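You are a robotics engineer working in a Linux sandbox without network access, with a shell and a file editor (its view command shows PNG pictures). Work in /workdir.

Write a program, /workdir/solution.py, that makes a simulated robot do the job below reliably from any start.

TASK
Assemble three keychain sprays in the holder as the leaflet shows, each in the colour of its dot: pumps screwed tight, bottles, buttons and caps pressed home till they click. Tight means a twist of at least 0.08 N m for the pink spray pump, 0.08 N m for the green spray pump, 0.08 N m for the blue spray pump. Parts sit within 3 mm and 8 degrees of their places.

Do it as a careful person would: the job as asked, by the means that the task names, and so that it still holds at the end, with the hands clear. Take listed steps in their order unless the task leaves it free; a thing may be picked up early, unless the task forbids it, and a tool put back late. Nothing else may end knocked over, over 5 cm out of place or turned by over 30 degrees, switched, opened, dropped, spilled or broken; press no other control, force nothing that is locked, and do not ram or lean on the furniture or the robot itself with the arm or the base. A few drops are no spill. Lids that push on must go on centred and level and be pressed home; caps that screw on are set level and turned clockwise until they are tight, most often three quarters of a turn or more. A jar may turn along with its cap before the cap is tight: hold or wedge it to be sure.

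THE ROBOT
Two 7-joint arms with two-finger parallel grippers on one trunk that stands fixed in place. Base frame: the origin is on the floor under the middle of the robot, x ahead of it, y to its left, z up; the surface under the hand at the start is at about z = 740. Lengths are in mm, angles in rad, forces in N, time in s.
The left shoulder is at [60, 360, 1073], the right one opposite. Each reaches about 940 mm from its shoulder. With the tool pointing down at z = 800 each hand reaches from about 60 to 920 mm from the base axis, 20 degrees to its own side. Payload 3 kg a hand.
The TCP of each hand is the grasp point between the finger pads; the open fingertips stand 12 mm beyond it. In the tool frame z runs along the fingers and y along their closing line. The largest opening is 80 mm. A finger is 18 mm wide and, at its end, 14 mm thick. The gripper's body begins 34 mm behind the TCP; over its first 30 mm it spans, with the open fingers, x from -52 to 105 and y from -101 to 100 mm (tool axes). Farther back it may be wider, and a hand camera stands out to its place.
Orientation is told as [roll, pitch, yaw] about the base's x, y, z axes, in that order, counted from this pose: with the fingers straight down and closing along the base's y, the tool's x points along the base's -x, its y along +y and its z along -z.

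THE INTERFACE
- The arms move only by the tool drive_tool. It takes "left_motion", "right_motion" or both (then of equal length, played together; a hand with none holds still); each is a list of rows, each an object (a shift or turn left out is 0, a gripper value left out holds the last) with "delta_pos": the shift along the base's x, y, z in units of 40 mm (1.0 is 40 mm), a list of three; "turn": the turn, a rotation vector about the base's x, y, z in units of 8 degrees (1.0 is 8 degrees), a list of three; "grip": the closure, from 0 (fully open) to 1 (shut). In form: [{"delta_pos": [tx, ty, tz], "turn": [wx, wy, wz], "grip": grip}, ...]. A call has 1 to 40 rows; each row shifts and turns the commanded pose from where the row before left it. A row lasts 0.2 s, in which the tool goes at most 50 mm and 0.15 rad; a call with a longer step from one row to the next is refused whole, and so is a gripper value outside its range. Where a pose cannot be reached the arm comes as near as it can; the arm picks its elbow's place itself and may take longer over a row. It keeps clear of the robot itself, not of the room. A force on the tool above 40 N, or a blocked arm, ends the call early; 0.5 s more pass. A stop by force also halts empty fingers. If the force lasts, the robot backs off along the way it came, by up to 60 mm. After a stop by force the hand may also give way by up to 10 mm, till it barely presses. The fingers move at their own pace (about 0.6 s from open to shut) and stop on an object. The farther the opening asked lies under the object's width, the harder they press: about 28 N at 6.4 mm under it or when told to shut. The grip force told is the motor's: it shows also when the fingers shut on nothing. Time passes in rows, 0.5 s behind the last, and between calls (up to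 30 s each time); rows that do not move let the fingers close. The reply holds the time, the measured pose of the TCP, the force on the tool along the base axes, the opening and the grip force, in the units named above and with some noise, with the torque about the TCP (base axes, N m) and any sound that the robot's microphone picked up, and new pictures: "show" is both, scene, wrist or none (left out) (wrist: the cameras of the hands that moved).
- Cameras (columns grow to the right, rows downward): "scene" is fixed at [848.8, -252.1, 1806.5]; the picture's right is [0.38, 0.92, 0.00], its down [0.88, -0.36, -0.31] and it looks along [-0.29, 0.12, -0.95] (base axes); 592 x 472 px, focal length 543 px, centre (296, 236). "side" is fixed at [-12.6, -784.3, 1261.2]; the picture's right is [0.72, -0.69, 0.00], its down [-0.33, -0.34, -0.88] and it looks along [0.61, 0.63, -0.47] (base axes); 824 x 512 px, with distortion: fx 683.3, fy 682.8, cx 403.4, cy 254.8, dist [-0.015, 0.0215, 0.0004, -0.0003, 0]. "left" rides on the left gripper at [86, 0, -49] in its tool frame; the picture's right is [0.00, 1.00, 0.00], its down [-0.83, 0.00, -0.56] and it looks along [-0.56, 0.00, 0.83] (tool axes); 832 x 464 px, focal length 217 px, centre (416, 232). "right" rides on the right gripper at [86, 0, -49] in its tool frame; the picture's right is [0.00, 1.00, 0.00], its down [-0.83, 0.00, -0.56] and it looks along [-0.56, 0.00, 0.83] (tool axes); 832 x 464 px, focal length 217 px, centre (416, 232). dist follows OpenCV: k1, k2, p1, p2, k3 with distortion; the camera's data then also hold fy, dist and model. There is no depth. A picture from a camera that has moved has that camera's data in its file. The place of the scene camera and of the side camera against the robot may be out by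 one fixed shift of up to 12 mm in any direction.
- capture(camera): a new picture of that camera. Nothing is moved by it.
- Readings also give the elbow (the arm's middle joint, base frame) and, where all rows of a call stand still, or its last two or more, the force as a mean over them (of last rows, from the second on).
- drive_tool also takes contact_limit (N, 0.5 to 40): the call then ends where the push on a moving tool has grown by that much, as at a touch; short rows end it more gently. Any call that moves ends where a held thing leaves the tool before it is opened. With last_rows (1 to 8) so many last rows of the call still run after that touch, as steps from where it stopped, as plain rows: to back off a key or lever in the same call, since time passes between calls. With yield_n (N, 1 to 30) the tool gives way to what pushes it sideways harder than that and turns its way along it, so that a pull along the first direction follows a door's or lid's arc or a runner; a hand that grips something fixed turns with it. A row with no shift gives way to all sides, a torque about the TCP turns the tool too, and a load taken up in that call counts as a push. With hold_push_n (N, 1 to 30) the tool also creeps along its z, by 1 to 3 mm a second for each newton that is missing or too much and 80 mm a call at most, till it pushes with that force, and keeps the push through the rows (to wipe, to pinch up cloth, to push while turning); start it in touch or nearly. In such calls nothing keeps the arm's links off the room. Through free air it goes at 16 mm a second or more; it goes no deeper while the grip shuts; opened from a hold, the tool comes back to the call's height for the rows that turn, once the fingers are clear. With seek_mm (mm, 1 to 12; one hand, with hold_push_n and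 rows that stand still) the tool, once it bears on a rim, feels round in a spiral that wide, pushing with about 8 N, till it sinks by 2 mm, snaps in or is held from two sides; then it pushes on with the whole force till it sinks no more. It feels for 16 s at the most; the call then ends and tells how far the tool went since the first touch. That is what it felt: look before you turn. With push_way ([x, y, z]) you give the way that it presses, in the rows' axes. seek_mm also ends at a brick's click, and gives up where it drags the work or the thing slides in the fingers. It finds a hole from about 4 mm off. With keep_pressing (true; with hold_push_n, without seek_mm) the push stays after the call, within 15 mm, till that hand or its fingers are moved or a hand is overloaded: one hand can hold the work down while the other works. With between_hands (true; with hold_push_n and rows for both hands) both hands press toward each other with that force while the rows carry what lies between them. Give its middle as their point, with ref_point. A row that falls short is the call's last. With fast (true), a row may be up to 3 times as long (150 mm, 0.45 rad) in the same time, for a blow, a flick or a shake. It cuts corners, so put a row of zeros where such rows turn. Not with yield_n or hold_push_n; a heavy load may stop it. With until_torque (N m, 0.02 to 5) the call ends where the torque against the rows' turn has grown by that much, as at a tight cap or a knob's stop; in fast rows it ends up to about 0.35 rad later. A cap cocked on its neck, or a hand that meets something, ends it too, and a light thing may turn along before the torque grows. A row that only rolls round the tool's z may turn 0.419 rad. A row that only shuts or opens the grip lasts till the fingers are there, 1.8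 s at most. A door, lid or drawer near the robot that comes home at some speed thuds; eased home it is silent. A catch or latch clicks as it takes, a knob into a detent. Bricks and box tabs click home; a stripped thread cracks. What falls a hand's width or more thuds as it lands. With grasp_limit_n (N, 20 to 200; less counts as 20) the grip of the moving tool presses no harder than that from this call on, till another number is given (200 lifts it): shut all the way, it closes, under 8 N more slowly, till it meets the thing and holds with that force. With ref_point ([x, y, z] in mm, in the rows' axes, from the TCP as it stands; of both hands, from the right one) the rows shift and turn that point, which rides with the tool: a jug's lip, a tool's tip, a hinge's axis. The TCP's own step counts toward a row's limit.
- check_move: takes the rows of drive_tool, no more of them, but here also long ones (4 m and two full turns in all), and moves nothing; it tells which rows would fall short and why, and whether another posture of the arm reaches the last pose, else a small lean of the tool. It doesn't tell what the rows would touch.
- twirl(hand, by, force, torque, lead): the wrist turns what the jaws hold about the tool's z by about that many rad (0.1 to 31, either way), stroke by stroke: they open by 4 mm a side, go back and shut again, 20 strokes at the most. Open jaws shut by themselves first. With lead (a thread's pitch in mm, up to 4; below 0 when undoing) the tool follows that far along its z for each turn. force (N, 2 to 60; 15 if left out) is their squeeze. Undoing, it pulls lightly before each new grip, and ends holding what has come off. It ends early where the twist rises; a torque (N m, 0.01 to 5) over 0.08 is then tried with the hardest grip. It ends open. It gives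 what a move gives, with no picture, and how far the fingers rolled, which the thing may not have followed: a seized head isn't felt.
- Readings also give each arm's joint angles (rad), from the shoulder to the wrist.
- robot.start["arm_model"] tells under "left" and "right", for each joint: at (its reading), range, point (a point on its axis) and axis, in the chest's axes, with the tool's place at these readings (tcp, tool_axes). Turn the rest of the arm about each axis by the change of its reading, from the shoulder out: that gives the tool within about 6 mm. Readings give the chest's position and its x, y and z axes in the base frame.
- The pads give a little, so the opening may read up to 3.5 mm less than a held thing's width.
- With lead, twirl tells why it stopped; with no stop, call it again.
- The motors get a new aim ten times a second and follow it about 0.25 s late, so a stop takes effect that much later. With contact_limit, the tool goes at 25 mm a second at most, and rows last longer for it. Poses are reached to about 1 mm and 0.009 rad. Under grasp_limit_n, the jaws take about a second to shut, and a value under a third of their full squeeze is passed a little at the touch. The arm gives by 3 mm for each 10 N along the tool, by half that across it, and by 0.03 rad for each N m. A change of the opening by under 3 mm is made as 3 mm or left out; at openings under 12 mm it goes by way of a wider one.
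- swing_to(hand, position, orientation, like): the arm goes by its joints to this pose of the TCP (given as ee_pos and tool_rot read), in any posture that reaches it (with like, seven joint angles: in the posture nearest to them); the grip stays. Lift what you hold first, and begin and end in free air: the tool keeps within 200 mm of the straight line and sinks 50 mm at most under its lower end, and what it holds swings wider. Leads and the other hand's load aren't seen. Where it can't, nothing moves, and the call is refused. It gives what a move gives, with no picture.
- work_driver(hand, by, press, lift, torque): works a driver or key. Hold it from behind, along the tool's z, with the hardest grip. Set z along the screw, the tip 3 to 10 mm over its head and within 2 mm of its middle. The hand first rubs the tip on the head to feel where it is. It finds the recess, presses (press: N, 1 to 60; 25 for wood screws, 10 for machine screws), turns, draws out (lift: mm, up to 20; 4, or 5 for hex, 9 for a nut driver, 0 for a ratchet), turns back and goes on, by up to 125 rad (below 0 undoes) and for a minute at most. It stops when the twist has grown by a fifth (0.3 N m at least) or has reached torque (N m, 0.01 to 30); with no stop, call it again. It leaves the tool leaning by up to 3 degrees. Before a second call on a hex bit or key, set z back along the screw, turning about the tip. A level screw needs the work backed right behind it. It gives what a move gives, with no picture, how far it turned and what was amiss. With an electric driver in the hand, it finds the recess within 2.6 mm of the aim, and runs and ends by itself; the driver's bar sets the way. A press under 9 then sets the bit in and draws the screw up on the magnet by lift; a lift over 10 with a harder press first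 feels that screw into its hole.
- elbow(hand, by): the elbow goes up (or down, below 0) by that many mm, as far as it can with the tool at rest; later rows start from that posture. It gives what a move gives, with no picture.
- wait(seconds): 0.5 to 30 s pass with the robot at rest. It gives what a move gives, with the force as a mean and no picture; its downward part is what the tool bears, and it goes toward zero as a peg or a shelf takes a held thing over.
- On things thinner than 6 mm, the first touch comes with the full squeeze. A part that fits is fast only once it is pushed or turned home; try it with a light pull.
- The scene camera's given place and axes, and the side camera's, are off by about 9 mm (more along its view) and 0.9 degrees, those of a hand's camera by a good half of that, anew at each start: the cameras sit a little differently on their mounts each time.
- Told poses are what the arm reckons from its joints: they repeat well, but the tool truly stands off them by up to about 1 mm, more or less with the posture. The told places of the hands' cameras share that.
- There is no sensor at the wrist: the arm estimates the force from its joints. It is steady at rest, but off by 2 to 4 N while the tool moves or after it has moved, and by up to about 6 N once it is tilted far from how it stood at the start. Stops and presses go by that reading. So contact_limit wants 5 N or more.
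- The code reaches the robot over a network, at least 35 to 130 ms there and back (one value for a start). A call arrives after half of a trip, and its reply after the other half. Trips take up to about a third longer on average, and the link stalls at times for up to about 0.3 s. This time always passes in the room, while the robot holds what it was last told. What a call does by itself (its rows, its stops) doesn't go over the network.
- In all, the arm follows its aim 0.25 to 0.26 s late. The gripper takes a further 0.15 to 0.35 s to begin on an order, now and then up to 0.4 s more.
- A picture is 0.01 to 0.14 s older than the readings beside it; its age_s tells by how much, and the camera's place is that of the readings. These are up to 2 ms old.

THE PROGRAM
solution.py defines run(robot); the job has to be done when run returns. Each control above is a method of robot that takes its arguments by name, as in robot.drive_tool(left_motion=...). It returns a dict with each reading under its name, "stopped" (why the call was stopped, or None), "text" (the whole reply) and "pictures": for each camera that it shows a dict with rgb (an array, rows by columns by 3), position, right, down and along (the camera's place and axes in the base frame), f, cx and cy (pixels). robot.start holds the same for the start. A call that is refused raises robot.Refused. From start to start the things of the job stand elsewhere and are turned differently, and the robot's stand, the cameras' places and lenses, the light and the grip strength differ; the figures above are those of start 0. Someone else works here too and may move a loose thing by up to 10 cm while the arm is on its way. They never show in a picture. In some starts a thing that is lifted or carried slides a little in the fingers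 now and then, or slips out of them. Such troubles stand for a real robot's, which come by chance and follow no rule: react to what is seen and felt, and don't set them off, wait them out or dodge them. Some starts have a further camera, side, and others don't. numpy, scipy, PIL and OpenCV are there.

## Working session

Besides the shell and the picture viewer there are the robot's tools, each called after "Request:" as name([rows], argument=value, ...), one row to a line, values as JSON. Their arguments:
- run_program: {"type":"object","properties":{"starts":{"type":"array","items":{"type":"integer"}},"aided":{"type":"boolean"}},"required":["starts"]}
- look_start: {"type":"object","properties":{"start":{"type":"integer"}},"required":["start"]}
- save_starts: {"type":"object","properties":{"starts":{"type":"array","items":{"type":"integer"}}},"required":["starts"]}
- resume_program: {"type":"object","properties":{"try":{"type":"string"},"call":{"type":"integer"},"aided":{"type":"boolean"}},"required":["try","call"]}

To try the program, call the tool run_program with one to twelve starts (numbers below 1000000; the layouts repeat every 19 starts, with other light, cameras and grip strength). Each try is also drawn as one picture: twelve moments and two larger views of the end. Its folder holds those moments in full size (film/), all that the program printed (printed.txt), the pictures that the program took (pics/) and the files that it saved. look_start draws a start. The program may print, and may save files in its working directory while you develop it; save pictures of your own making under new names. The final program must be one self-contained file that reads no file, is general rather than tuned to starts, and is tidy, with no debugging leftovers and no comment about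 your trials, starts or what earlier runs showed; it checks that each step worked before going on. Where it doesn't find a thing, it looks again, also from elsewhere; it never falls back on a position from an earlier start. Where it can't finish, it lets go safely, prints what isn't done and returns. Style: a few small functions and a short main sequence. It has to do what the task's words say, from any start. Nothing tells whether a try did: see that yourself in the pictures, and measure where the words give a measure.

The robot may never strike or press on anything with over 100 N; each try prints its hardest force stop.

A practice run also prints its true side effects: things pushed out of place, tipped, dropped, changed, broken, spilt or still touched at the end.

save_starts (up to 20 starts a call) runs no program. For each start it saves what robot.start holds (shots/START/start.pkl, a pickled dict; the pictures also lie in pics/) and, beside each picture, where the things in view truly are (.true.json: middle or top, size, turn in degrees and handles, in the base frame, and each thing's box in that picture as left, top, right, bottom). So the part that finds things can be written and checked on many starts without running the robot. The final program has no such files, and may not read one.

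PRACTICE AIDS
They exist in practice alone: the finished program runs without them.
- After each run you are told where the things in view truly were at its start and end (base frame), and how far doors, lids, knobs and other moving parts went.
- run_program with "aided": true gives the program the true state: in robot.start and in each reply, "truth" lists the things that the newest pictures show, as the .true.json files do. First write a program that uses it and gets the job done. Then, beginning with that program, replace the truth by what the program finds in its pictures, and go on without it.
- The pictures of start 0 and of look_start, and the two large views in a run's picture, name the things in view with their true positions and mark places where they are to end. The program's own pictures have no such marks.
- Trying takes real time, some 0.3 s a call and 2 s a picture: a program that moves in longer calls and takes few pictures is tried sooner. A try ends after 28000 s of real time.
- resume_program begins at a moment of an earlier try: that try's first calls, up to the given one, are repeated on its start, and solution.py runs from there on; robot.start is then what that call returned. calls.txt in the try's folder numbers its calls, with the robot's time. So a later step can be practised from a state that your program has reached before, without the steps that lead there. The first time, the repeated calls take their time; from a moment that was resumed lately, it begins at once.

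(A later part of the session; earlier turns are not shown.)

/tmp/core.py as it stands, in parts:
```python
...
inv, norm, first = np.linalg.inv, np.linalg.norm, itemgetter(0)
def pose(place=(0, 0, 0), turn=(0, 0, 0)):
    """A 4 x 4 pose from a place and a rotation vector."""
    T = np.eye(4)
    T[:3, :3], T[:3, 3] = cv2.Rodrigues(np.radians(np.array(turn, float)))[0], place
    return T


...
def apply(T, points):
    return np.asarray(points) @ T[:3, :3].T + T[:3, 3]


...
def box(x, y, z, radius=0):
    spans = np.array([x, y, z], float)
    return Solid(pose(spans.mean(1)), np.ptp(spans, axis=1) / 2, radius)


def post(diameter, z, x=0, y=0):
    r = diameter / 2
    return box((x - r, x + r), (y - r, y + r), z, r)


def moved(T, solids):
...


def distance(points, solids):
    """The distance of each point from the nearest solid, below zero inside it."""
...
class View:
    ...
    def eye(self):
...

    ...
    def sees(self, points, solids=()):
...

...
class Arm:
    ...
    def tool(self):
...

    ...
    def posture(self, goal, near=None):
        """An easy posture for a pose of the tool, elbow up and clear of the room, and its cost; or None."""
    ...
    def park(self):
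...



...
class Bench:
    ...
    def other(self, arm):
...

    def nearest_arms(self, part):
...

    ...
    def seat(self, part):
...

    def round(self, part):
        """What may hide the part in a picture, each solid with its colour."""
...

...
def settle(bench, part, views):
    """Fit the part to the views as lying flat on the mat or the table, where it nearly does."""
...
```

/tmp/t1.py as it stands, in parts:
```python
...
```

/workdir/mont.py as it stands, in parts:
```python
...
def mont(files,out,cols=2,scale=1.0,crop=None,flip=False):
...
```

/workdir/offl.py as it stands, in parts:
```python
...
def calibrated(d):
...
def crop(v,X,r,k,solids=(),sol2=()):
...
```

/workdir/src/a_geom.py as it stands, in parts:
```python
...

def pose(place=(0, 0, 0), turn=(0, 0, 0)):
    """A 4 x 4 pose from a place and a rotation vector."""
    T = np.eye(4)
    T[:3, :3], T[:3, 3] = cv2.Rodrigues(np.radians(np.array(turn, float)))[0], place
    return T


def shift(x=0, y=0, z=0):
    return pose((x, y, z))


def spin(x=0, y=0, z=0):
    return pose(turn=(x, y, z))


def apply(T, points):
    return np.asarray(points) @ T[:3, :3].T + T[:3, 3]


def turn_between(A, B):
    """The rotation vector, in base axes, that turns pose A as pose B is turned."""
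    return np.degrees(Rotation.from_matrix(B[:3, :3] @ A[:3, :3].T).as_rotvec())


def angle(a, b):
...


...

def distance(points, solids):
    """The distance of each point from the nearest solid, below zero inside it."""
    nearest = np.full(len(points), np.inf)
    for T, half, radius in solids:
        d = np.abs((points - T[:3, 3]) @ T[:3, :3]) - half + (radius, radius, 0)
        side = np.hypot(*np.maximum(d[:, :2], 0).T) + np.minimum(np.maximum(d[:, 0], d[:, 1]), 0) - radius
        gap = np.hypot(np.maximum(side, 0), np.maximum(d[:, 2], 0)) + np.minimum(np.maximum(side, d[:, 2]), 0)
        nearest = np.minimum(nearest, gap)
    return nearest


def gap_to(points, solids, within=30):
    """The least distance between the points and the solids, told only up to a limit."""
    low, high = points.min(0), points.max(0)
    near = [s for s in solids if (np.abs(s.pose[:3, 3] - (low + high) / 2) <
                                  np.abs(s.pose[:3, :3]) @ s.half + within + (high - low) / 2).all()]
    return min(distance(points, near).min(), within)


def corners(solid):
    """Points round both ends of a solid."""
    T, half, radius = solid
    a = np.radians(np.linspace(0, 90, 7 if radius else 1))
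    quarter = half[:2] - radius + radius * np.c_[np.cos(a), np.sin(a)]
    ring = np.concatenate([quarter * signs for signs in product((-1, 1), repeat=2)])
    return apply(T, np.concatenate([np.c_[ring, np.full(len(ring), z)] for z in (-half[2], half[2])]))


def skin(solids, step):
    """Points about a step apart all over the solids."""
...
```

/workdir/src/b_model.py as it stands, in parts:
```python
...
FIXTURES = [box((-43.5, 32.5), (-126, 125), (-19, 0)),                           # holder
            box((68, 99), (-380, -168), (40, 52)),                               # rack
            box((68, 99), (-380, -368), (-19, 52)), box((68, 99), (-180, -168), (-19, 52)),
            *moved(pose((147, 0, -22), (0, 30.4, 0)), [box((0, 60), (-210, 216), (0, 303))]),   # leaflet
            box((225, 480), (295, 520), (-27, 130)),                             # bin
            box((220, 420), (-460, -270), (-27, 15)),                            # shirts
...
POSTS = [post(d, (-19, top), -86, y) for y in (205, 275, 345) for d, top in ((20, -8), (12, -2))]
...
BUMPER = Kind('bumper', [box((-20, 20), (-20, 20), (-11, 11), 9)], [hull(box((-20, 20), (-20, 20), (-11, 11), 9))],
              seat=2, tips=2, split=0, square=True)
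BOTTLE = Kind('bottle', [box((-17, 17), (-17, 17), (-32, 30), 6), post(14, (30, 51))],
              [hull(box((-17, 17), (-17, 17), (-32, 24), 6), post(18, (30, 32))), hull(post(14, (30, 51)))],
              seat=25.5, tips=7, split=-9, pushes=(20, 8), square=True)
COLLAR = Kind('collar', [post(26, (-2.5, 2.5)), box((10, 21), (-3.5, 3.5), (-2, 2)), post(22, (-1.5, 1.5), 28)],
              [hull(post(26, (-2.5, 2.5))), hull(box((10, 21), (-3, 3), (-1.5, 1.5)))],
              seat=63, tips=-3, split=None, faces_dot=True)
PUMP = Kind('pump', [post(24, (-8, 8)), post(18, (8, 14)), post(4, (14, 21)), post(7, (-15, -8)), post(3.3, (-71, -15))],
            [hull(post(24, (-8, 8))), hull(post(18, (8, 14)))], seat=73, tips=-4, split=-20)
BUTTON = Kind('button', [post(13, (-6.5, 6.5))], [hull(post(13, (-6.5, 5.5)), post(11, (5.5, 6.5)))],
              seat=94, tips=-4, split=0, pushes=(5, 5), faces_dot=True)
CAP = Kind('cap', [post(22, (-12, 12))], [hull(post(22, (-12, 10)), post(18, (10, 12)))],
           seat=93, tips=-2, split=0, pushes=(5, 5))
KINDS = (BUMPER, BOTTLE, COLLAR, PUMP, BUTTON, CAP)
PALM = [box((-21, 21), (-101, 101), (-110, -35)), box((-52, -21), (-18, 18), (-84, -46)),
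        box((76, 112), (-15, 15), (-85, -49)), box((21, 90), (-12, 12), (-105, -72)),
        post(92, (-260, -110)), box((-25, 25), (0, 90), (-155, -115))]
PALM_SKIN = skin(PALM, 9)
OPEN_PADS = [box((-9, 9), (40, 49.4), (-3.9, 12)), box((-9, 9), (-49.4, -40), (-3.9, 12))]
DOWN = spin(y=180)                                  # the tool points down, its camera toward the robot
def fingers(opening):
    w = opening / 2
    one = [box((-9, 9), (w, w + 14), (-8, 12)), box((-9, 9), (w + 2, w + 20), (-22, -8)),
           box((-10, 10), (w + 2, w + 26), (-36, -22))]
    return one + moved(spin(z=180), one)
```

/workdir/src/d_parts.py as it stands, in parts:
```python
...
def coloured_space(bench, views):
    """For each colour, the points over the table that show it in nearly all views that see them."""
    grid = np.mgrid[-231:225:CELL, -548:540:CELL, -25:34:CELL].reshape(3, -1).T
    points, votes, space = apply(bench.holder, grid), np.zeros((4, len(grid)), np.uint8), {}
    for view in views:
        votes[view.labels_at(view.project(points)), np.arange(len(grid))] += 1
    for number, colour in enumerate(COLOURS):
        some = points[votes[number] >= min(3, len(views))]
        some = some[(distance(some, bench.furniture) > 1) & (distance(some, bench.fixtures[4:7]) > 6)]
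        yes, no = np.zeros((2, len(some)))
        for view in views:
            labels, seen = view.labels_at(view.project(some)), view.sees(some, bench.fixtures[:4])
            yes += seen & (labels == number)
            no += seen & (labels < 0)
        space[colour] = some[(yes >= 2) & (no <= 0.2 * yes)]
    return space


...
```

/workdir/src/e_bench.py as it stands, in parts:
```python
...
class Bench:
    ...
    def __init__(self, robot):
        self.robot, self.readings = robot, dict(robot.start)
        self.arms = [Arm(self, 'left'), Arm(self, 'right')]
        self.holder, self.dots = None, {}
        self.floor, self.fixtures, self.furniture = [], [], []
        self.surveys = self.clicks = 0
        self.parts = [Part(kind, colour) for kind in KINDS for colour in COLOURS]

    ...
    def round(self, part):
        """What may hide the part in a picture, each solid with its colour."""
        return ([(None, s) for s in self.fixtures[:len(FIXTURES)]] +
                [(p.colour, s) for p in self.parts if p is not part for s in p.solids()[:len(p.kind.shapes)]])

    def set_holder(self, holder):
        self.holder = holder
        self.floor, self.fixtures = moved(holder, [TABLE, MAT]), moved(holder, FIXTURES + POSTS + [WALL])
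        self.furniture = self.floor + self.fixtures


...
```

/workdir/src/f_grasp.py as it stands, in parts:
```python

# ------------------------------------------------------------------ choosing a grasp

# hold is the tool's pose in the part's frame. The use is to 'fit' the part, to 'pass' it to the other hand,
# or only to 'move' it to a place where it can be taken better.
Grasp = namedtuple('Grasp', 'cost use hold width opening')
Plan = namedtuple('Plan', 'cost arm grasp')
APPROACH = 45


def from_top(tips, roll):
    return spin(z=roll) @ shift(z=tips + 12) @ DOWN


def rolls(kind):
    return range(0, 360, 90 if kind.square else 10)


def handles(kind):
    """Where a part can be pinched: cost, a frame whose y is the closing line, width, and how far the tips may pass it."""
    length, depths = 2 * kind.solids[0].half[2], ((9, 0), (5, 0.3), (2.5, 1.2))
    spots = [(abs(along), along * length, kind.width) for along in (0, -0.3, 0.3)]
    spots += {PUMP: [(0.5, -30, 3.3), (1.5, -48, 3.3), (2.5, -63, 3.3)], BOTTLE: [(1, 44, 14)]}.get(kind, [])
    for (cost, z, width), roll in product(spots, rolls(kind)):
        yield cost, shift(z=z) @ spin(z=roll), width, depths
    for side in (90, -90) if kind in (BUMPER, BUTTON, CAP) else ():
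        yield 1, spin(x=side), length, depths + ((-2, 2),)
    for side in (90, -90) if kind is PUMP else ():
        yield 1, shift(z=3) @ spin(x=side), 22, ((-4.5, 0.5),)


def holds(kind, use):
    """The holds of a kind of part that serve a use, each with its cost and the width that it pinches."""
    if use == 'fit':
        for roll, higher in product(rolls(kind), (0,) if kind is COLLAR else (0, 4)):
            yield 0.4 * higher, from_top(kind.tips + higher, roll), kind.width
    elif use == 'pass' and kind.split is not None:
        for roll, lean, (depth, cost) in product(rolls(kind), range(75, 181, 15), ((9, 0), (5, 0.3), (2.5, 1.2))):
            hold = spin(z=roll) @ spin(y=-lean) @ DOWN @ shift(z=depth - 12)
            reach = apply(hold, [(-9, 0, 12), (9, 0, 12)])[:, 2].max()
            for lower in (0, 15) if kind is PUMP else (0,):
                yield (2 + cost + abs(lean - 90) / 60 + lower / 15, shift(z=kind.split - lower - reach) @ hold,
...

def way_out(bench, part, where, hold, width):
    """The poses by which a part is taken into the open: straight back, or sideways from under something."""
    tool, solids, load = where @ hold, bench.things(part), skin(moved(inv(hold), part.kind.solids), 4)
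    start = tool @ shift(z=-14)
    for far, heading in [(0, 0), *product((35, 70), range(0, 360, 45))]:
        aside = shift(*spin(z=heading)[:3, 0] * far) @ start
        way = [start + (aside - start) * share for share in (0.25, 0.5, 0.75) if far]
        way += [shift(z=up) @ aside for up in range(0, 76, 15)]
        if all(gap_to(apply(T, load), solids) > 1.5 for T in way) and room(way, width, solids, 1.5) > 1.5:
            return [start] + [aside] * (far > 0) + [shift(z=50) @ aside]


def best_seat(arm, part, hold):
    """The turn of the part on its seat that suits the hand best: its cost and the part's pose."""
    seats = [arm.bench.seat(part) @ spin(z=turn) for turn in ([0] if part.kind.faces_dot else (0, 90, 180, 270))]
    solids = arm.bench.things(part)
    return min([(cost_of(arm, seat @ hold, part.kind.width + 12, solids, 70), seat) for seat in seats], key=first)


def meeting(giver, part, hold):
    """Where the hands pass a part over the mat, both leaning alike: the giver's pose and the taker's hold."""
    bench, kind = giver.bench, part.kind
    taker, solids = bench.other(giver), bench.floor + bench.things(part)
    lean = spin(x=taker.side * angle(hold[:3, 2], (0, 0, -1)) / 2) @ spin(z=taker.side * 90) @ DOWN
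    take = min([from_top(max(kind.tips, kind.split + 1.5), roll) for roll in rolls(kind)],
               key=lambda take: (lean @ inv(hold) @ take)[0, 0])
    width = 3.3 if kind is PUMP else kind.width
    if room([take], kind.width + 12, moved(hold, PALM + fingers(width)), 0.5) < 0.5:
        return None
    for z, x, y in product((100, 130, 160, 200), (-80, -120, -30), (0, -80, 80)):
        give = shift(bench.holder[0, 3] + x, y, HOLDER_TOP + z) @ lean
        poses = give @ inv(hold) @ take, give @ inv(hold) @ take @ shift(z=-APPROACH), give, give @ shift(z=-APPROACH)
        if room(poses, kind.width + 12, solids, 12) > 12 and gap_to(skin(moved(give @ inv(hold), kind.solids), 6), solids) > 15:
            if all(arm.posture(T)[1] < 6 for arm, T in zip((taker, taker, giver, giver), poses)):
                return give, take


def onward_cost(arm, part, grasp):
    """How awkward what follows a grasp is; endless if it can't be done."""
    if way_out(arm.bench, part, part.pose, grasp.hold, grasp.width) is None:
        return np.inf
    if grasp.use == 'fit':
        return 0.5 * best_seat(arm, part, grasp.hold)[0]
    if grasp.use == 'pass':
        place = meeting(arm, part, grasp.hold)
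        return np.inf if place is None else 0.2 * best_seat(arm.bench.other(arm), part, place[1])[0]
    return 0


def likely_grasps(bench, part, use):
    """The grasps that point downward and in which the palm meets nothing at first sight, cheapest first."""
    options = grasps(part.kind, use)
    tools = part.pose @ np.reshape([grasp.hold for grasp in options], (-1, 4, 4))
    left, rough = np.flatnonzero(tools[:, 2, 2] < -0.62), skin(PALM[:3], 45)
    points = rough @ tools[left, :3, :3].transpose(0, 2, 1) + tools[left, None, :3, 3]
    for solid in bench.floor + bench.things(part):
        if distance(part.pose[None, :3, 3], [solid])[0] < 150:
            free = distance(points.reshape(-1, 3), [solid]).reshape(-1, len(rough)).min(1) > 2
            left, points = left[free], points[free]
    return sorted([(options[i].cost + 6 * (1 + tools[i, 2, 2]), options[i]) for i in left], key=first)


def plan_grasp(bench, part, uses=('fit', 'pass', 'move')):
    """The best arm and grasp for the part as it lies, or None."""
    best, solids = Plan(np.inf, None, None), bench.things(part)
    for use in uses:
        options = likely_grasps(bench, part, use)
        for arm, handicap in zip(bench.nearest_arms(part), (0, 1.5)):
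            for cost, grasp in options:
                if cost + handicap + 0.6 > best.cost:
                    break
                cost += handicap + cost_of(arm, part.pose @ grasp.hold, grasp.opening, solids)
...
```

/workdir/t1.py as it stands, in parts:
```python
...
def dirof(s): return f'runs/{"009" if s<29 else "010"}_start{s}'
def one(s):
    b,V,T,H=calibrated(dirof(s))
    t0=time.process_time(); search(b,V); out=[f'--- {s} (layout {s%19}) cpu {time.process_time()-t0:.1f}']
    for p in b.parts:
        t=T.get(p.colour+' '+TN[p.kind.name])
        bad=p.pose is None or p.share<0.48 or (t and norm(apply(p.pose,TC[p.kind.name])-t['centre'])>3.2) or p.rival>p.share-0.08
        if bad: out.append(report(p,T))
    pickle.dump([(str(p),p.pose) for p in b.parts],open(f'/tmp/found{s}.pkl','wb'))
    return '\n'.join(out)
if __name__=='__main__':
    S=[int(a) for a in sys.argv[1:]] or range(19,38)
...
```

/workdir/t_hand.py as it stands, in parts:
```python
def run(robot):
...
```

View /workdir/v/a.png

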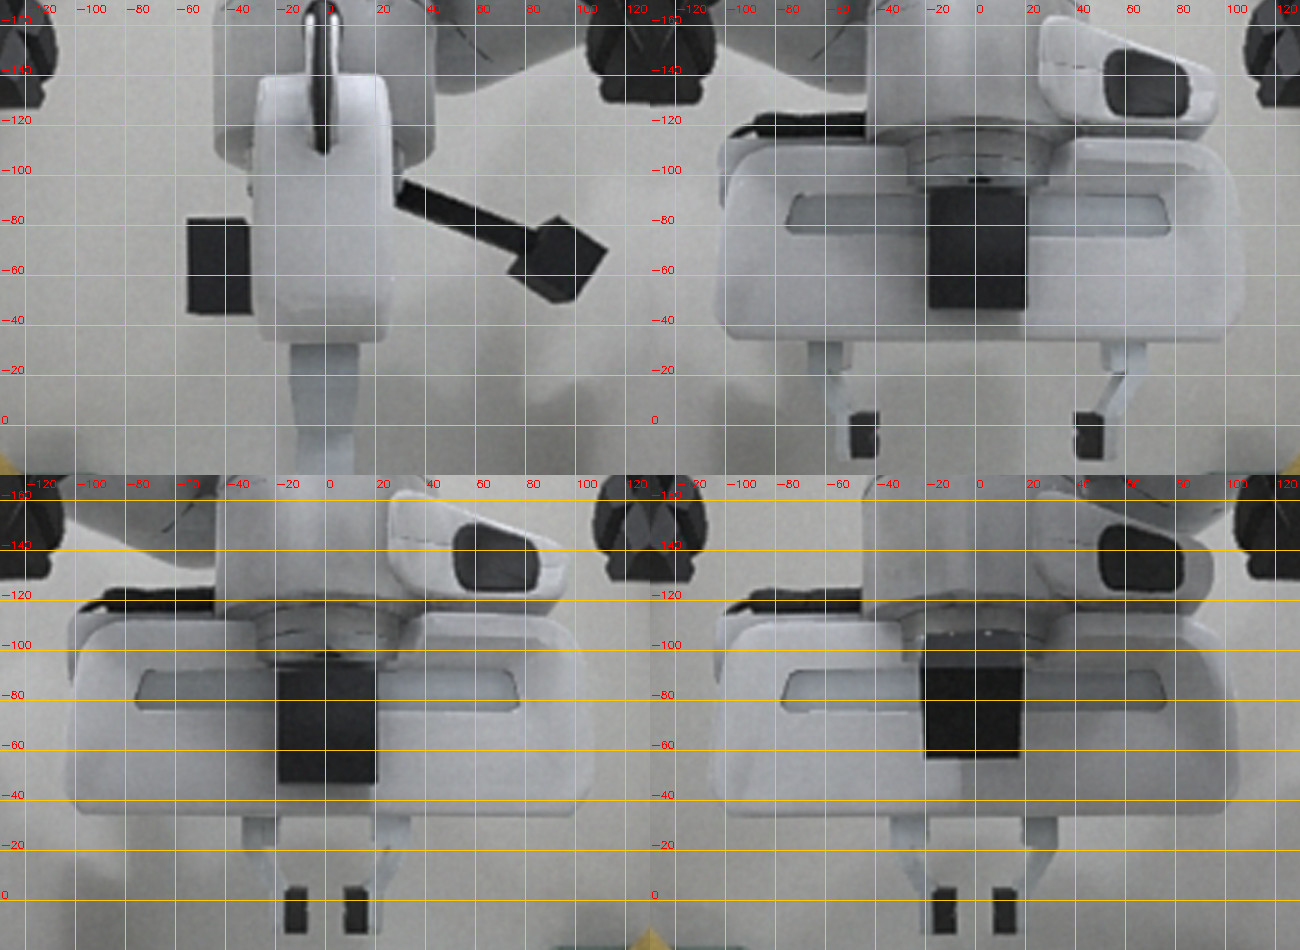

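```bash
cd /workdir && python - <<'E'
s=open('src/b_model.py').read()
i=s.index("MAT = "); j=s.index("POSTS =")
s=s[:i]+'''MAT = box((-165, 122), (-400, 401), (-27, -19))
WALL = box((-1000, 1000), (586, 700), (-800, 1200))
HOLDER = box((-43, 32), (-125, 125), (-19, 0))
RACK = [box((68.5, 98.5), (-380, -170), (42, 52.5)),
        box((68.5, 98.5), (-380, -370), (-19, 52)), box((68.5, 98.5), (-180, -170), (-19, 52))]
LEAFLET = moved(pose((146, 0, -27), (0, 30.4, 0)), [box((0, 40), (-209, 211), (0, 308))])
CLUTTER = [box((233, 480), (302, 520), (-27, 58), 15), box((262, 460), (315, 500), (58, 130), 40),    # a bin
           box((228, 420), (-460, -276), (-27, 15)),                                                # shirts
           box((85, 700), (-1300, -585), (-800, 100))]                                              # a cabinet
'''+s[j:]
i=s.index("PALM = "); j=s.index("PALM_SKIN")
s=s[:i]+'''PALM = [box((-19, 19), (-102, 102), (-110, -34), 10), box((-27, 27), (-60, 60), (-110, -60), 20),
        box((-52, -19), (-16, 16), (-81, -44.5)),
        *moved(pose((88.5, 0, -64), (0, -34, 0)), [box((-12.5, 12.5), (-13, 13), (-13.5, 13.5))]),   # the camera
        *moved(pose((54, 0, -83), (0, -21, 0)), [box((-28, 28), (-7, 7), (-6, 6))]),                 # and its stalk
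        post(90, (-260, -105)), box((-25, 25), (0, 90), (-155, -115))]
'''+s[j:]
s=s.replace('''    one = [box((-9, 9), (w, w + 14), (-8, 12)), box((-9, 9), (w + 2, w + 20), (-22, -8)),
           box((-10, 10), (w + 2, w + 26), (-36, -22))]''','''    one = [box((-9, 9), (w, w + 14), (-5, 12)), box((-9, 9), (w + 2, w + 20), (-14, -5)),
           box((-10, 10), (w + 4, w + 26), (-34, -14))]''')
open('src/b_model.py','w').write(s)
s=open('src/e_bench.py').read()
s=s.replace("moved(holder, FIXTURES + POSTS + [WALL])","moved(holder, [HOLDER, WALL] + RACK + LEAFLET + CLUTTER + POSTS)")
s=s.replace("[(None, s) for s in self.fixtures[:len(FIXTURES)]]","[(None, s) for s in self.screens]")
s=s.replace("        self.furniture = self.floor + self.fixtures\n","        self.furniture, self.screens = self.floor + self.fixtures, moved(holder, [HOLDER] + RACK + LEAFLET + CLUTTER)\n")
s=s.replace("self.floor, self.fixtures, self.furniture = [], [], []","self.floor = self.fixtures = self.furniture = self.screens = []")
open('src/e_bench.py','w').write(s)
s=open('src/d_parts.py').read()
s=s.replace("distance(some, bench.fixtures[4:7]) > 6","distance(some, moved(bench.holder, LEAFLET + CLUTTER)) > 7").replace("view.sees(some, bench.fixtures[:4])","view.sees(some, bench.screens)")
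open('src/d_parts.py','w').write(s)
E
cat > t6.py <<'E'
from offl import *
from t1 import dirof
b,V,T,H=calibrated(dirof(27)); b2,V2,T,H=calibrated(dirof(32))
ims=[]
for bb,VV,X,r in ((b,V,(250,340,30),150),(b2,V2,(250,340,30),150),(b,V,(150,150,0),90)):
    X=apply(bb.holder,X)
    vs=sorted([v for v in VV if v.sees(X[None])[0]],key=lambda v:norm(v.eye-X))[:4]
    for v in vs:
        d=apply(inv(v.camera),X)[2]; rr=int(r*v.f/d); ims.append(crop(v,X,rr,150/rr,bb.screens[5:8]+moved(bb.holder@pose((146,0,-27),(0,30.4,0)),[box((0,1),(-209,211),(0,80))])+bb.floor[1:]))
    while len(ims)%4: ims.append(np.zeros((300,300,3),np.uint8))
mont(ims,'v/a.png',cols=4)
E
python t6.py
```

```text
(no output)
```

View /workdir/v/a.png

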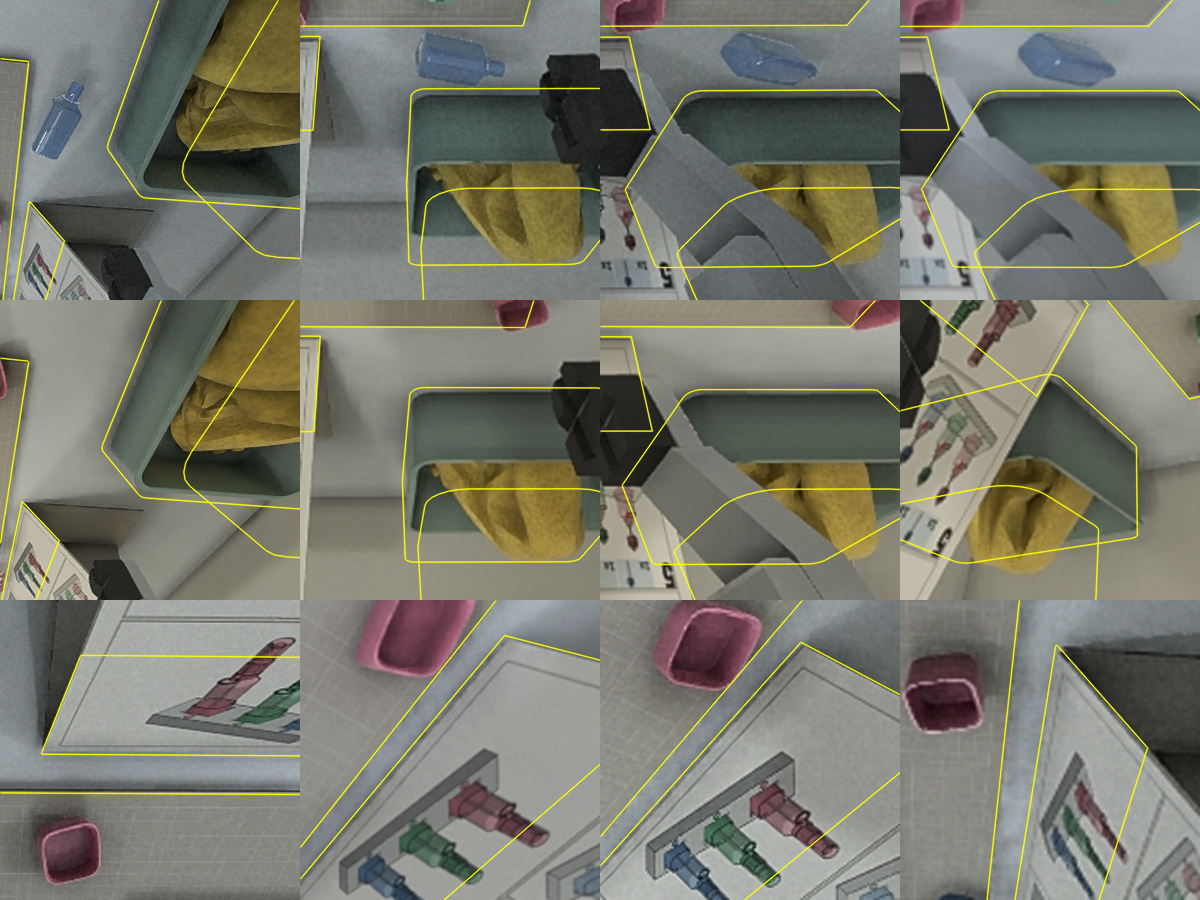

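```bash
cd /workdir && python - <<'E'
s=open('src/b_model.py').read()
s=s.replace("box((233, 480), (302, 520), (-27, 58), 15), box((262, 460), (315, 500), (58, 130), 40),","box((236, 480), (304, 520), (-27, 45), 15), box((255, 460), (320, 510), (45, 100), 40),")
open('src/b_model.py','w').write(s)
s=open('src/a_geom.py').read()
i=s.index("def pose("); j=s.index("def turn_between")
s=s[:i]+'''def pose(place=(0, 0, 0), turn=(0, 0, 0)):
    """A 4 x 4 pose from a place and a rotation vector, or many from many."""
    T = np.tile(np.eye(4), np.broadcast(place, turn).shape[:-1] + (1, 1))
    T[..., :3, :3], T[..., :3, 3] = Rotation.from_rotvec(np.radians(turn)).as_matrix(), place
    return T


def shift(x=0, y=0, z=0):
    return pose(np.stack(np.broadcast_arrays(x, y, z), -1))


def spin(x=0, y=0, z=0):
    return pose(turn=np.stack(np.broadcast_arrays(x, y, z), -1))


def apply(T, points):
    return np.asarray(points) @ T[..., :3, :3].swapaxes(-1, -2) + (T[:3, 3] if T.ndim == 2 else T[:, None, :3, 3])


'''+s[j:]
i=s.index("def distance("); j=s.index("def corners")
s=s[:i]+'''def distance(points, solids):
    """The distance of each point from the nearest solid, below zero inside it."""
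    nearest = np.full(points.shape[:-1], np.inf)
    for T, half, radius in solids:
        x, y, z = np.moveaxis(np.abs((points - T[:3, 3]) @ T[:3, :3]) - (half - (radius, radius, 0)), -1, 0)
        side = np.sqrt(np.maximum(x, 0) ** 2 + np.maximum(y, 0) ** 2) + np.minimum(np.maximum(x, y), 0) - radius
        gap = np.sqrt(np.maximum(side, 0) ** 2 + np.maximum(z, 0) ** 2) + np.minimum(np.maximum(side, z), 0)
        nearest = np.minimum(nearest, gap)
    return nearest


def gap_to(points, solids, within=30):
    """The least distance of a cloud of points, or of each of many, from the solids; told only up to a limit."""
    gaps = np.full(points.shape[:-1], float(within))
    flat, nearest = np.ascontiguousarray(points.reshape(-1, 3).T), gaps.reshape(-1)
    low, high = flat.min(1), flat.max(1)
    for solid in solids:
        middle, reach = solid.pose[:3, 3], np.abs(solid.pose[:3, :3]) @ solid.half + within
        if (middle - reach < high).all() and (middle + reach > low).all():
            near = np.flatnonzero((np.abs(flat - middle[:, None]) < reach[:, None]).all(0))
            nearest[near] = np.minimum(nearest[near], distance(flat.T[near], [solid]))
    return gaps.min(-1)


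'''+s[j:]
open('src/a_geom.py','w').write(s)

s=open('src/f_grasp.py').read()
i=s.index("def way_out"); j=s.index("def onward_cost")
mid=s[i:j]
s='''

# ------------------------------------------------------------------ choosing a grasp

# The use is to 'fit' the part, to 'pass' it to the other hand, or only to 'move' it to where it can be taken better.
# reach is the open tool's pose in the part's frame, and hold the same once the fingers have shut.
Grasp = namedtuple('Grasp', 'cost use reach hold opening')
Plan = namedtuple('Plan', 'cost arm grasp')
APPROACH = 45
TUBE = 3.3


def from_top(tips, roll):
    return spin(z=roll) @ shift(z=tips + 12) @ DOWN


def rolls(kind):
    return range(0, 360, 90 if kind.square else 10)


@cache
def square_grasps(kind):
    """The grasps that hold a part squarely: from its top to fit it, and from its side or foot to pass it on."""
    found = [(0.4 * higher, 'fit', from_top(kind.tips + higher, roll), kind.width)
             for roll in rolls(kind) for higher in ((0,) if kind is COLLAR else (0, 4))]
    for roll, lean, (depth, cost) in product(rolls(kind), range(75, 181, 15), ((9, 0), (5, 0.3), (3, 1.2))):
        hold = spin(z=roll) @ spin(y=-lean) @ DOWN @ shift(z=depth - 12)
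        top = apply(hold, [(-9, 0, 12), (9, 0, 12)])[:, 2].max()
        for lower in {PUMP: (0, 15), COLLAR: ()}.get(kind, [0]):
            found.append((2 + cost + abs(lean - 90) / 60 + lower / 15, 'pass', shift(z=kind.split - lower - top) @ hold,
                          TUBE if kind is PUMP else kind.width))
    return [Grasp(cost + tight, use, hold, hold, max(width + spare, 13))
            for cost, use, hold, width in found for spare, tight in ((14, 0), (8, 1))]


def handles(kind):
    """Where a part can be pinched at all: a cost, a frame whose y is the closing line, and whether it may roll."""
    half = kind.solids[0].half
    spots = [(abs(share), share * half[2]) for share in (-0.6, 0, 0.6)]
    spots += {PUMP: [(0.5, -28), (1, -40), (1.5, -52), (2, -64)], BOTTLE: [(1, 44)]}.get(kind, [])
    found = [(cost, shift(z=z) @ spin(z=roll), not kind.square) for cost, z in spots for roll in rolls(kind)[::1 if kind.square else 3]]
    if kind not in (BOTTLE, COLLAR):
        points = [(7, 0, 3)] if kind is PUMP else [(0, 0, 0), (half[0] - 4, 0, 0)]
        found += [(1 + point[0] / half[0], spin(z=roll) @ shift(*point) @ spin(x=side), False)
                  for point in points for roll in range(0, 360, 30) for side in (90, -90)]
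    return map(np.array, zip(*found))


def loose_grasps(bench, part):
    """Grasps for a part in a tight corner, found by trial; the fingers may meet it askew and draw it in as they shut."""
    base, frames, rolling = handles(part.kind)
    own, things, random = skin(part.kind.solids, part.kind.width / 7), bench.things(part), np.random.default_rng(bench.surveys)
    palm, tips = skin(PALM[:5], 14), skin(fingers(0.01), 9)
    low, high = np.array([(-20, -1000, -6, 2.5, -40, -33), (20, 1000, 6, 9, 40, 33)])

    def build(i, x):
        roll, lean, aside, depth, skew, offset = x.T
        hold = frames[i] @ spin(z=roll * rolling[i]) @ spin(y=lean) @ DOWN @ shift(aside, 0, depth - 12)
        return hold, hold @ spin(z=skew) @ shift(y=offset)

    def rate(i, x):
        hold, reach = build(i, x)
        tools, between = part.pose @ reach, apply(inv(reach), own)
        swept = (np.abs(between[..., 0]) < 11) & (between[..., 2] < 14)
        opening = np.maximum(2 * (np.abs(between[..., 1]) * swept).max(1) + 9, 13)
        hand = np.concatenate([apply(tools, palm), apply(tools, tips + np.sign(tips) * (0, 0.5, 0) * opening[:, None, None])], 1)
        gap, over = gap_to(hand, things, 12), gap_to(hand, bench.floor, 2)
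        sunk = -gap_to(apply(tools @ inv(hold), own[::7]), bench.floor + things, 0)
        faults = np.clip([3 - gap, 1.3 - over, sunk - 4, opening - 80, 40 * (tools[:, 2, 2] + 0.6)], 0, None).sum(0)
        cost = (7 + base[i] + 5 * (1 + tools[:, 2, 2]) + 5 * np.exp(-np.maximum(gap, 0) / 4) + (x[:, 2] / 6) ** 2
                + ((9 - x[:, 3]) / 5) ** 2 + np.abs(x[:, 4]) / 15 + np.abs(x[:, 5]) / 12)
        return cost + 3 * faults, opening

    i, x = random.integers(len(frames), size=20000), random.uniform(low, high, (20000, 6))
    x[:, 4:] *= random.random((len(x), 2)) < 0.6
    down = np.flatnonzero((part.pose @ build(i, x)[1])[:, 2, 2] < -0.65)[:1500]
    costs = rate(i[down], x[down])[0]
    keep = np.argsort(costs)[:160]
    i, x, costs = i[down][keep], x[down][keep], costs[keep]
    for scale in np.geomspace(1.5, 0.25, 40):
        step = random.normal(size=x.shape) * (7, 7, 3, 2, 10, 8) * scale * (random.random(x.shape) < 0.5)
        tried = np.clip(x + step, low, high)
        new = rate(i, tried)[0]
        x[new < costs], costs = tried[new < costs], np.minimum(new, costs)
    return [Grasp(cost, 'move', reach, hold, opening)
            for cost, hold, reach, opening in zip(costs, *build(i, x), rate(i, x)[1]) if cost < 21 and opening <= 80]


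@cache
def hand_skin(opening):
    return np.concatenate([skin(fingers(opening), 4), PALM_SKIN])


def room(tools, opening, solids, within=15):
    """The least gap between the solids and the hand in these poses."""
    return gap_to(apply(np.array(tools), hand_skin(round(opening))), solids, within).min()


def cost_of(arm, tool, opening, solids, back=APPROACH):
    """How awkward it is to bring the hand along its fingers to a pose; endless if it can't be done."""
    way = tool @ shift(z=-np.linspace(0, back, 5))
    if room(way[:1], opening, arm.bench.floor, 1) < 0.8 or room(way[:1], opening, solids, 3) < 2:
        return np.inf
    gap = room(way, opening, solids)
    if gap < 2 or room(way[-1:], opening, solids) < 6.5:
        return np.inf
    return 4 * np.exp(-gap / 3) + 0.5 * max(arm.posture(T)[1] for T in (way[0], way[-1]))


def way_out(bench, part, tool, hold, width):
    """The poses by which a part is taken into the open: straight back, or sideways from under something."""
    solids, load = bench.things(part), skin(moved(inv(hold), part.kind.solids), 4)
    for back, far, heading in product((14, 35), (0, 35, 70), range(0, 360, 45)):
        start = tool @ shift(z=-back)
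        aside = shift(*spin(z=heading)[:3, 0] * far) @ start
        way = np.array([start + (aside - start) * share for share in (0.25, 0.5, 0.75)] + list(shift(z=np.arange(0, 76, 15)) @ aside))
        if (far or not heading) and gap_to(apply(way, load), solids, 2).min() > 1.5 and room(way, width, solids, 2) > 1.5:
            return [start] + [aside] * (far > 0) + [shift(z=50) @ aside]


'''+mid[mid.index("def best_seat"):].replace("width = 3.3 if","width = TUBE if")+'''def onward_cost(arm, part, grasp):
    """How awkward what follows a grasp is; endless if it can't be done."""
    if way_out(arm.bench, part, part.pose @ grasp.reach, grasp.hold, min(grasp.opening, part.kind.width)) is None:
        return np.inf
    if grasp.use == 'fit':
        return 0.5 * best_seat(arm, part, grasp.hold)[0]
    if grasp.use == 'pass':
        place = meeting(arm, part, grasp.hold)
        return np.inf if place is None else 0.2 * best_seat(arm.bench.other(arm), part, place[1])[0]
    return 0


def best_of(bench, part, grasps, limit=np.inf):
    """The best arm and grasp, out of some, for the part as it lies; or None."""
    best, solids = Plan(limit, None, None), bench.things(part)
    for arm, handicap in zip(bench.nearest_arms(part), (0, 1.5)):
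        for grasp in sorted(grasps, key=first):
            if grasp.cost + handicap + 0.4 > best.cost:
                break
            cost = grasp.cost + handicap + cost_of(arm, part.pose @ grasp.reach, grasp.opening, solids)
            if cost < best.cost and room([grasp.reach], grasp.opening, part.kind.solids, 1) > 0.5:
                best = min(best, Plan(cost + onward_cost(arm, part, grasp), arm, grasp), key=first)
    return best if best.arm else None


def square_plan(bench, part, limit=8):
    downward = [(-part.pose[2, :3] @ grasp.reach[:3, 2], grasp) for grasp in square_grasps(part.kind)]
    grasps = [grasp._replace(cost=grasp.cost + 6 * (1 - steep)) for steep, grasp in downward if steep > 0.62]
    return best_of(bench, part, grasps, limit)


def loose_plan(bench, part):
    return best_of(bench, part, loose_grasps(bench, part))
'''
open('src/f_grasp.py','w').write(s)
E
cat > t5.py <<'E'
from offl import *
from t1 import dirof
from multiprocessing import Pool
def scene(s):
    b,V,T,H=calibrated(dirof(s)); F=dict(pickle.load(open(f'/tmp/found{s}.pkl','rb')))
    for p in b.parts: p.pose=F[str(p)]
    for p in b.parts:
        if p.kind in (BUMPER,BUTTON,CAP) and p.pose[2,2]<-.5: p.pose=p.pose@spin(x=180)
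        settle(b,p,V)
    for a in b.arms: a.park()
    return b
def desc(p,pl):
    if pl is None: return 'NONE'
    g=pl.grasp; tool=p.pose@g.reach; d=inv(g.hold)@g.reach
    return f'{pl.arm.name[0]} {pl.cost:.1f} tt{angle(tool[:3,2],(0,0,-1)):.0f} sk{turn_between(np.eye(4),d)[2]:.0f} off{norm(d[:3,3]):.0f} o{g.opening:.0f} gap{room([tool],g.opening,pl.arm.bench.things(p)):.0f}'
def one(s):
    b=scene(s); out=[]; t00=time.process_time(); P0={p:p.pose for p in b.parts}; easy=0
    for p in b.parts:
        for q in b.parts: q.pose=b.seat(q) if KINDS.index(q.kind)<KINDS.index(p.kind) or (q.kind is p.kind and q is not p) else P0[q]
        if square_plan(b,p): continue
        for q in b.parts: q.pose=P0[q]
        t0=time.process_time(); pl=loose_plan(b,p); dt=time.process_time()-t0
        if pl and pl.cost<10.5: easy+=1; continue
        out.append(f'   {p} {apply(inv(b.holder),p.pose[:3,3]).round()} t{angle(p.pose[:3,2],(0,0,1)):.0f}: {desc(p,pl)} {dt:.0f}s')
    return '\n'.join([f'--- layout {s%19} cpu {time.process_time()-t00:.0f} easy moves {easy}']+out)
if __name__=='__main__':
    S=[int(a) for a in sys.argv[1:]] or range(19,38)
    with Pool(2) as P:
        for o in P.imap(one,S): print(o,flush=True)
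E
export OMP_NUM_THREADS=1 OPENBLAS_NUM_THREADS=1; timeout 570 python t5.py
```

```text
--- layout 0 cpu 50 easy moves 6
   green button [  75. -408.  -21.] t90: r 13.4 tt38 sk3 off15 o53 gap15 1s
--- layout 1 cpu 94 easy moves 7
   blue button [  60. -234.  -13.] t0: r 10.5 tt31 sk-1 off1 o24 gap11 2s
--- layout 2 cpu 52 easy moves 6
--- layout 3 cpu 36 easy moves 5
   pink bottle [111. 160.  -3.] t90: l 11.3 tt11 sk-37 off3 o62 gap10 1s
--- layout 4 cpu 65 easy moves 8
   pink bumper [-77. 405. -11.] t26: l 10.5 tt26 sk-1 off7 o62 gap15 2s
   blue bumper [ 99. 187.  -8.] t0: l 11.2 tt10 sk40 off0 o61 gap9 1s
--- layout 5 cpu 59 easy moves 6
--- layout 6 cpu 52 easy moves 7
--- layout 7 cpu 51 easy moves 8
--- layout 8 cpu 62 easy moves 7
--- layout 9 cpu 107 easy moves 5
   pink pump [ 107. -131.   -7.] t90: r 11.9 tt12 sk23 off2 o46 gap7 2s
--- layout 10 cpu 44 easy moves 7
   green bottle [108.   5.  -2.] t90: l 13.5 tt10 sk40 off14 o78 gap8 2s
--- layout 11 cpu 91 easy moves 7
--- layout 12 cpu 69 easy moves 6
   blue button [ 105. -160.  -13.] t0: r 11.5 tt15 sk0 off3 o29 gap5 2s
--- layout 13 cpu 130 easy moves 5
   pink bottle [115.   9.  -4.] t89: l 10.6 tt8 sk38 off0 o67 gap9 1s
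   blue button [  48. -414.  -20.] t90: r 10.9 tt12 sk19 off2 o27 gap15 1s
--- layout 14 cpu 67 easy moves 8
```

```bash
cd /workdir && cat > t8.py <<'E'
from t5 import *
import cProfile,pstats
b=scene(int(sys.argv[1])); P0={p:p.pose for p in b.parts}
def go():
  for p in b.parts:
    for q in b.parts: q.pose=b.seat(q) if KINDS.index(q.kind)<KINDS.index(p.kind) or (q.kind is p.kind and q is not p) else P0[q]
    t0=time.process_time(); pl=square_plan(b,p); print(p,apply(inv(b.holder),p.pose[:3,3]).round(),p.pose[:3,2].round(1),desc(p,pl),round(time.process_time()-t0,1))
cProfile.run('go()','/tmp/p')
pstats.Stats('/tmp/p').sort_stats('cumtime').print_stats(14)
E
export OMP_NUM_THREADS=1 OPENBLAS_NUM_THREADS=1; python t8.py 24 | grep -v '^$' | cut -c1-130
```

```text
pink bumper [87. 66. -8.] [ 0. -0.  1.] l 0.8 tt0 sk0 off0 o54 gap15 0.7
green bumper [-118.   73.   -8.] [ 0. -0.  1.] l 1.1 tt0 sk0 off0 o54 gap9 0.6
blue bumper [ 73. -48.  -8.] [0. 0. 1.] r 0.8 tt0 sk0 off0 o54 gap15 0.5
pink bottle [-135.  145.   -2.] [ 0.4 -0.9 -0. ] NONE 3.4
green bottle [ 89. 151.  -2.] [ 1.   0.2 -0. ] NONE 2.9
blue bottle [-29. 190.  -2.] [-1.  -0.3 -0. ] NONE 1.2
pink collar [-86. 345.  -5.] [-0. -0.  1.] l 1.0 tt0 sk0 off0 o40 gap10 3.2
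green collar [-86. 205.  -4.] [0. 0. 1.] l 0.9 tt0 sk0 off0 o40 gap10 2.8
blue collar [-86. 275.  -5.] [ 0. -0.  1.] l 1.0 tt0 sk0 off0 o40 gap10 2.6
pink pump [ -69. -287.   -7.] [-1.  -0.2  0. ] NONE 9.9
green pump [  25. -154.   -7.] [-0.  1. -0.] NONE 1.8
blue pump [-163.  -96.   -7.] [-0.9 -0.5  0. ] NONE 17.9
pink button [-94. -77. -13.] [0. 0. 1.] r 0.9 tt0 sk-0 off0 o27 gap12 1.3
green button [ -93. -287.  -13.] [0. 0. 1.] r 1.0 tt0 sk0 off0 o27 gap15 5.2
blue button [ -63. -392.  -13.] [-0.  0.  1.] r 0.8 tt0 sk0 off0 o27 gap15 3.8
pink cap [ -92. -143.   -7.] [ 0. -0.  1.] r 0.4 tt0 sk0 off0 o36 gap15 0.9
green cap [ -43. -181.   -7.] [-0.  0.  1.] r 0.4 tt0 sk-0 off0 o36 gap15 0.9
blue cap [-160. -358.   -7.] [-0.  0.  1.] l 2.0 tt0 sk0 off0 o36 gap15 12.5
Sun Dec 27 08:48:38 2026    /tmp/p
         31746713 function calls (31746605 primitive calls) in 72.149 seconds
   Ordered by: cumulative time
   List reduced from 232 to 14 due to restriction <14>
   ncalls  tottime  percall  cumtime  percall filename:lineno(function)
        1    0.000    0.000   72.153   72.153 {built-in method builtins.exec}
        1    0.000    0.000   72.153   72.153 <string>:1(<module>)
        1    0.002    0.002   72.153   72.153 /workdir/t8.py:4(go)
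       18    0.050    0.003   72.107    4.006 /tmp/core.py:1012(square_plan)
       18    0.039    0.002   71.427    3.968 /tmp/core.py:999(best_of)
     3911    0.076    0.000   58.524    0.015 /tmp/core.py:940(cost_of)
    16902    0.012    0.000   52.607    0.003 {built-in method builtins.max}
     2814    0.017    0.000   52.595    0.019 /tmp/core.py:948(<genexpr>)
     1876    0.171    0.000   52.578    0.028 /tmp/core.py:473(posture)
     1876    9.247    0.005   46.146    0.025 /tmp/core.py:377(solve)
      451    0.020    0.000   27.972    0.062 /tmp/core.py:987(onward_cost)
      157    0.004    0.000   15.440    0.098 /tmp/core.py:962(best_seat)
    14162    0.085    0.000   14.502    0.001 /tmp/core.py:935(room)
    62714   10.470    0.000   14.110    0.000 /tmp/core.py:365(forward)
```

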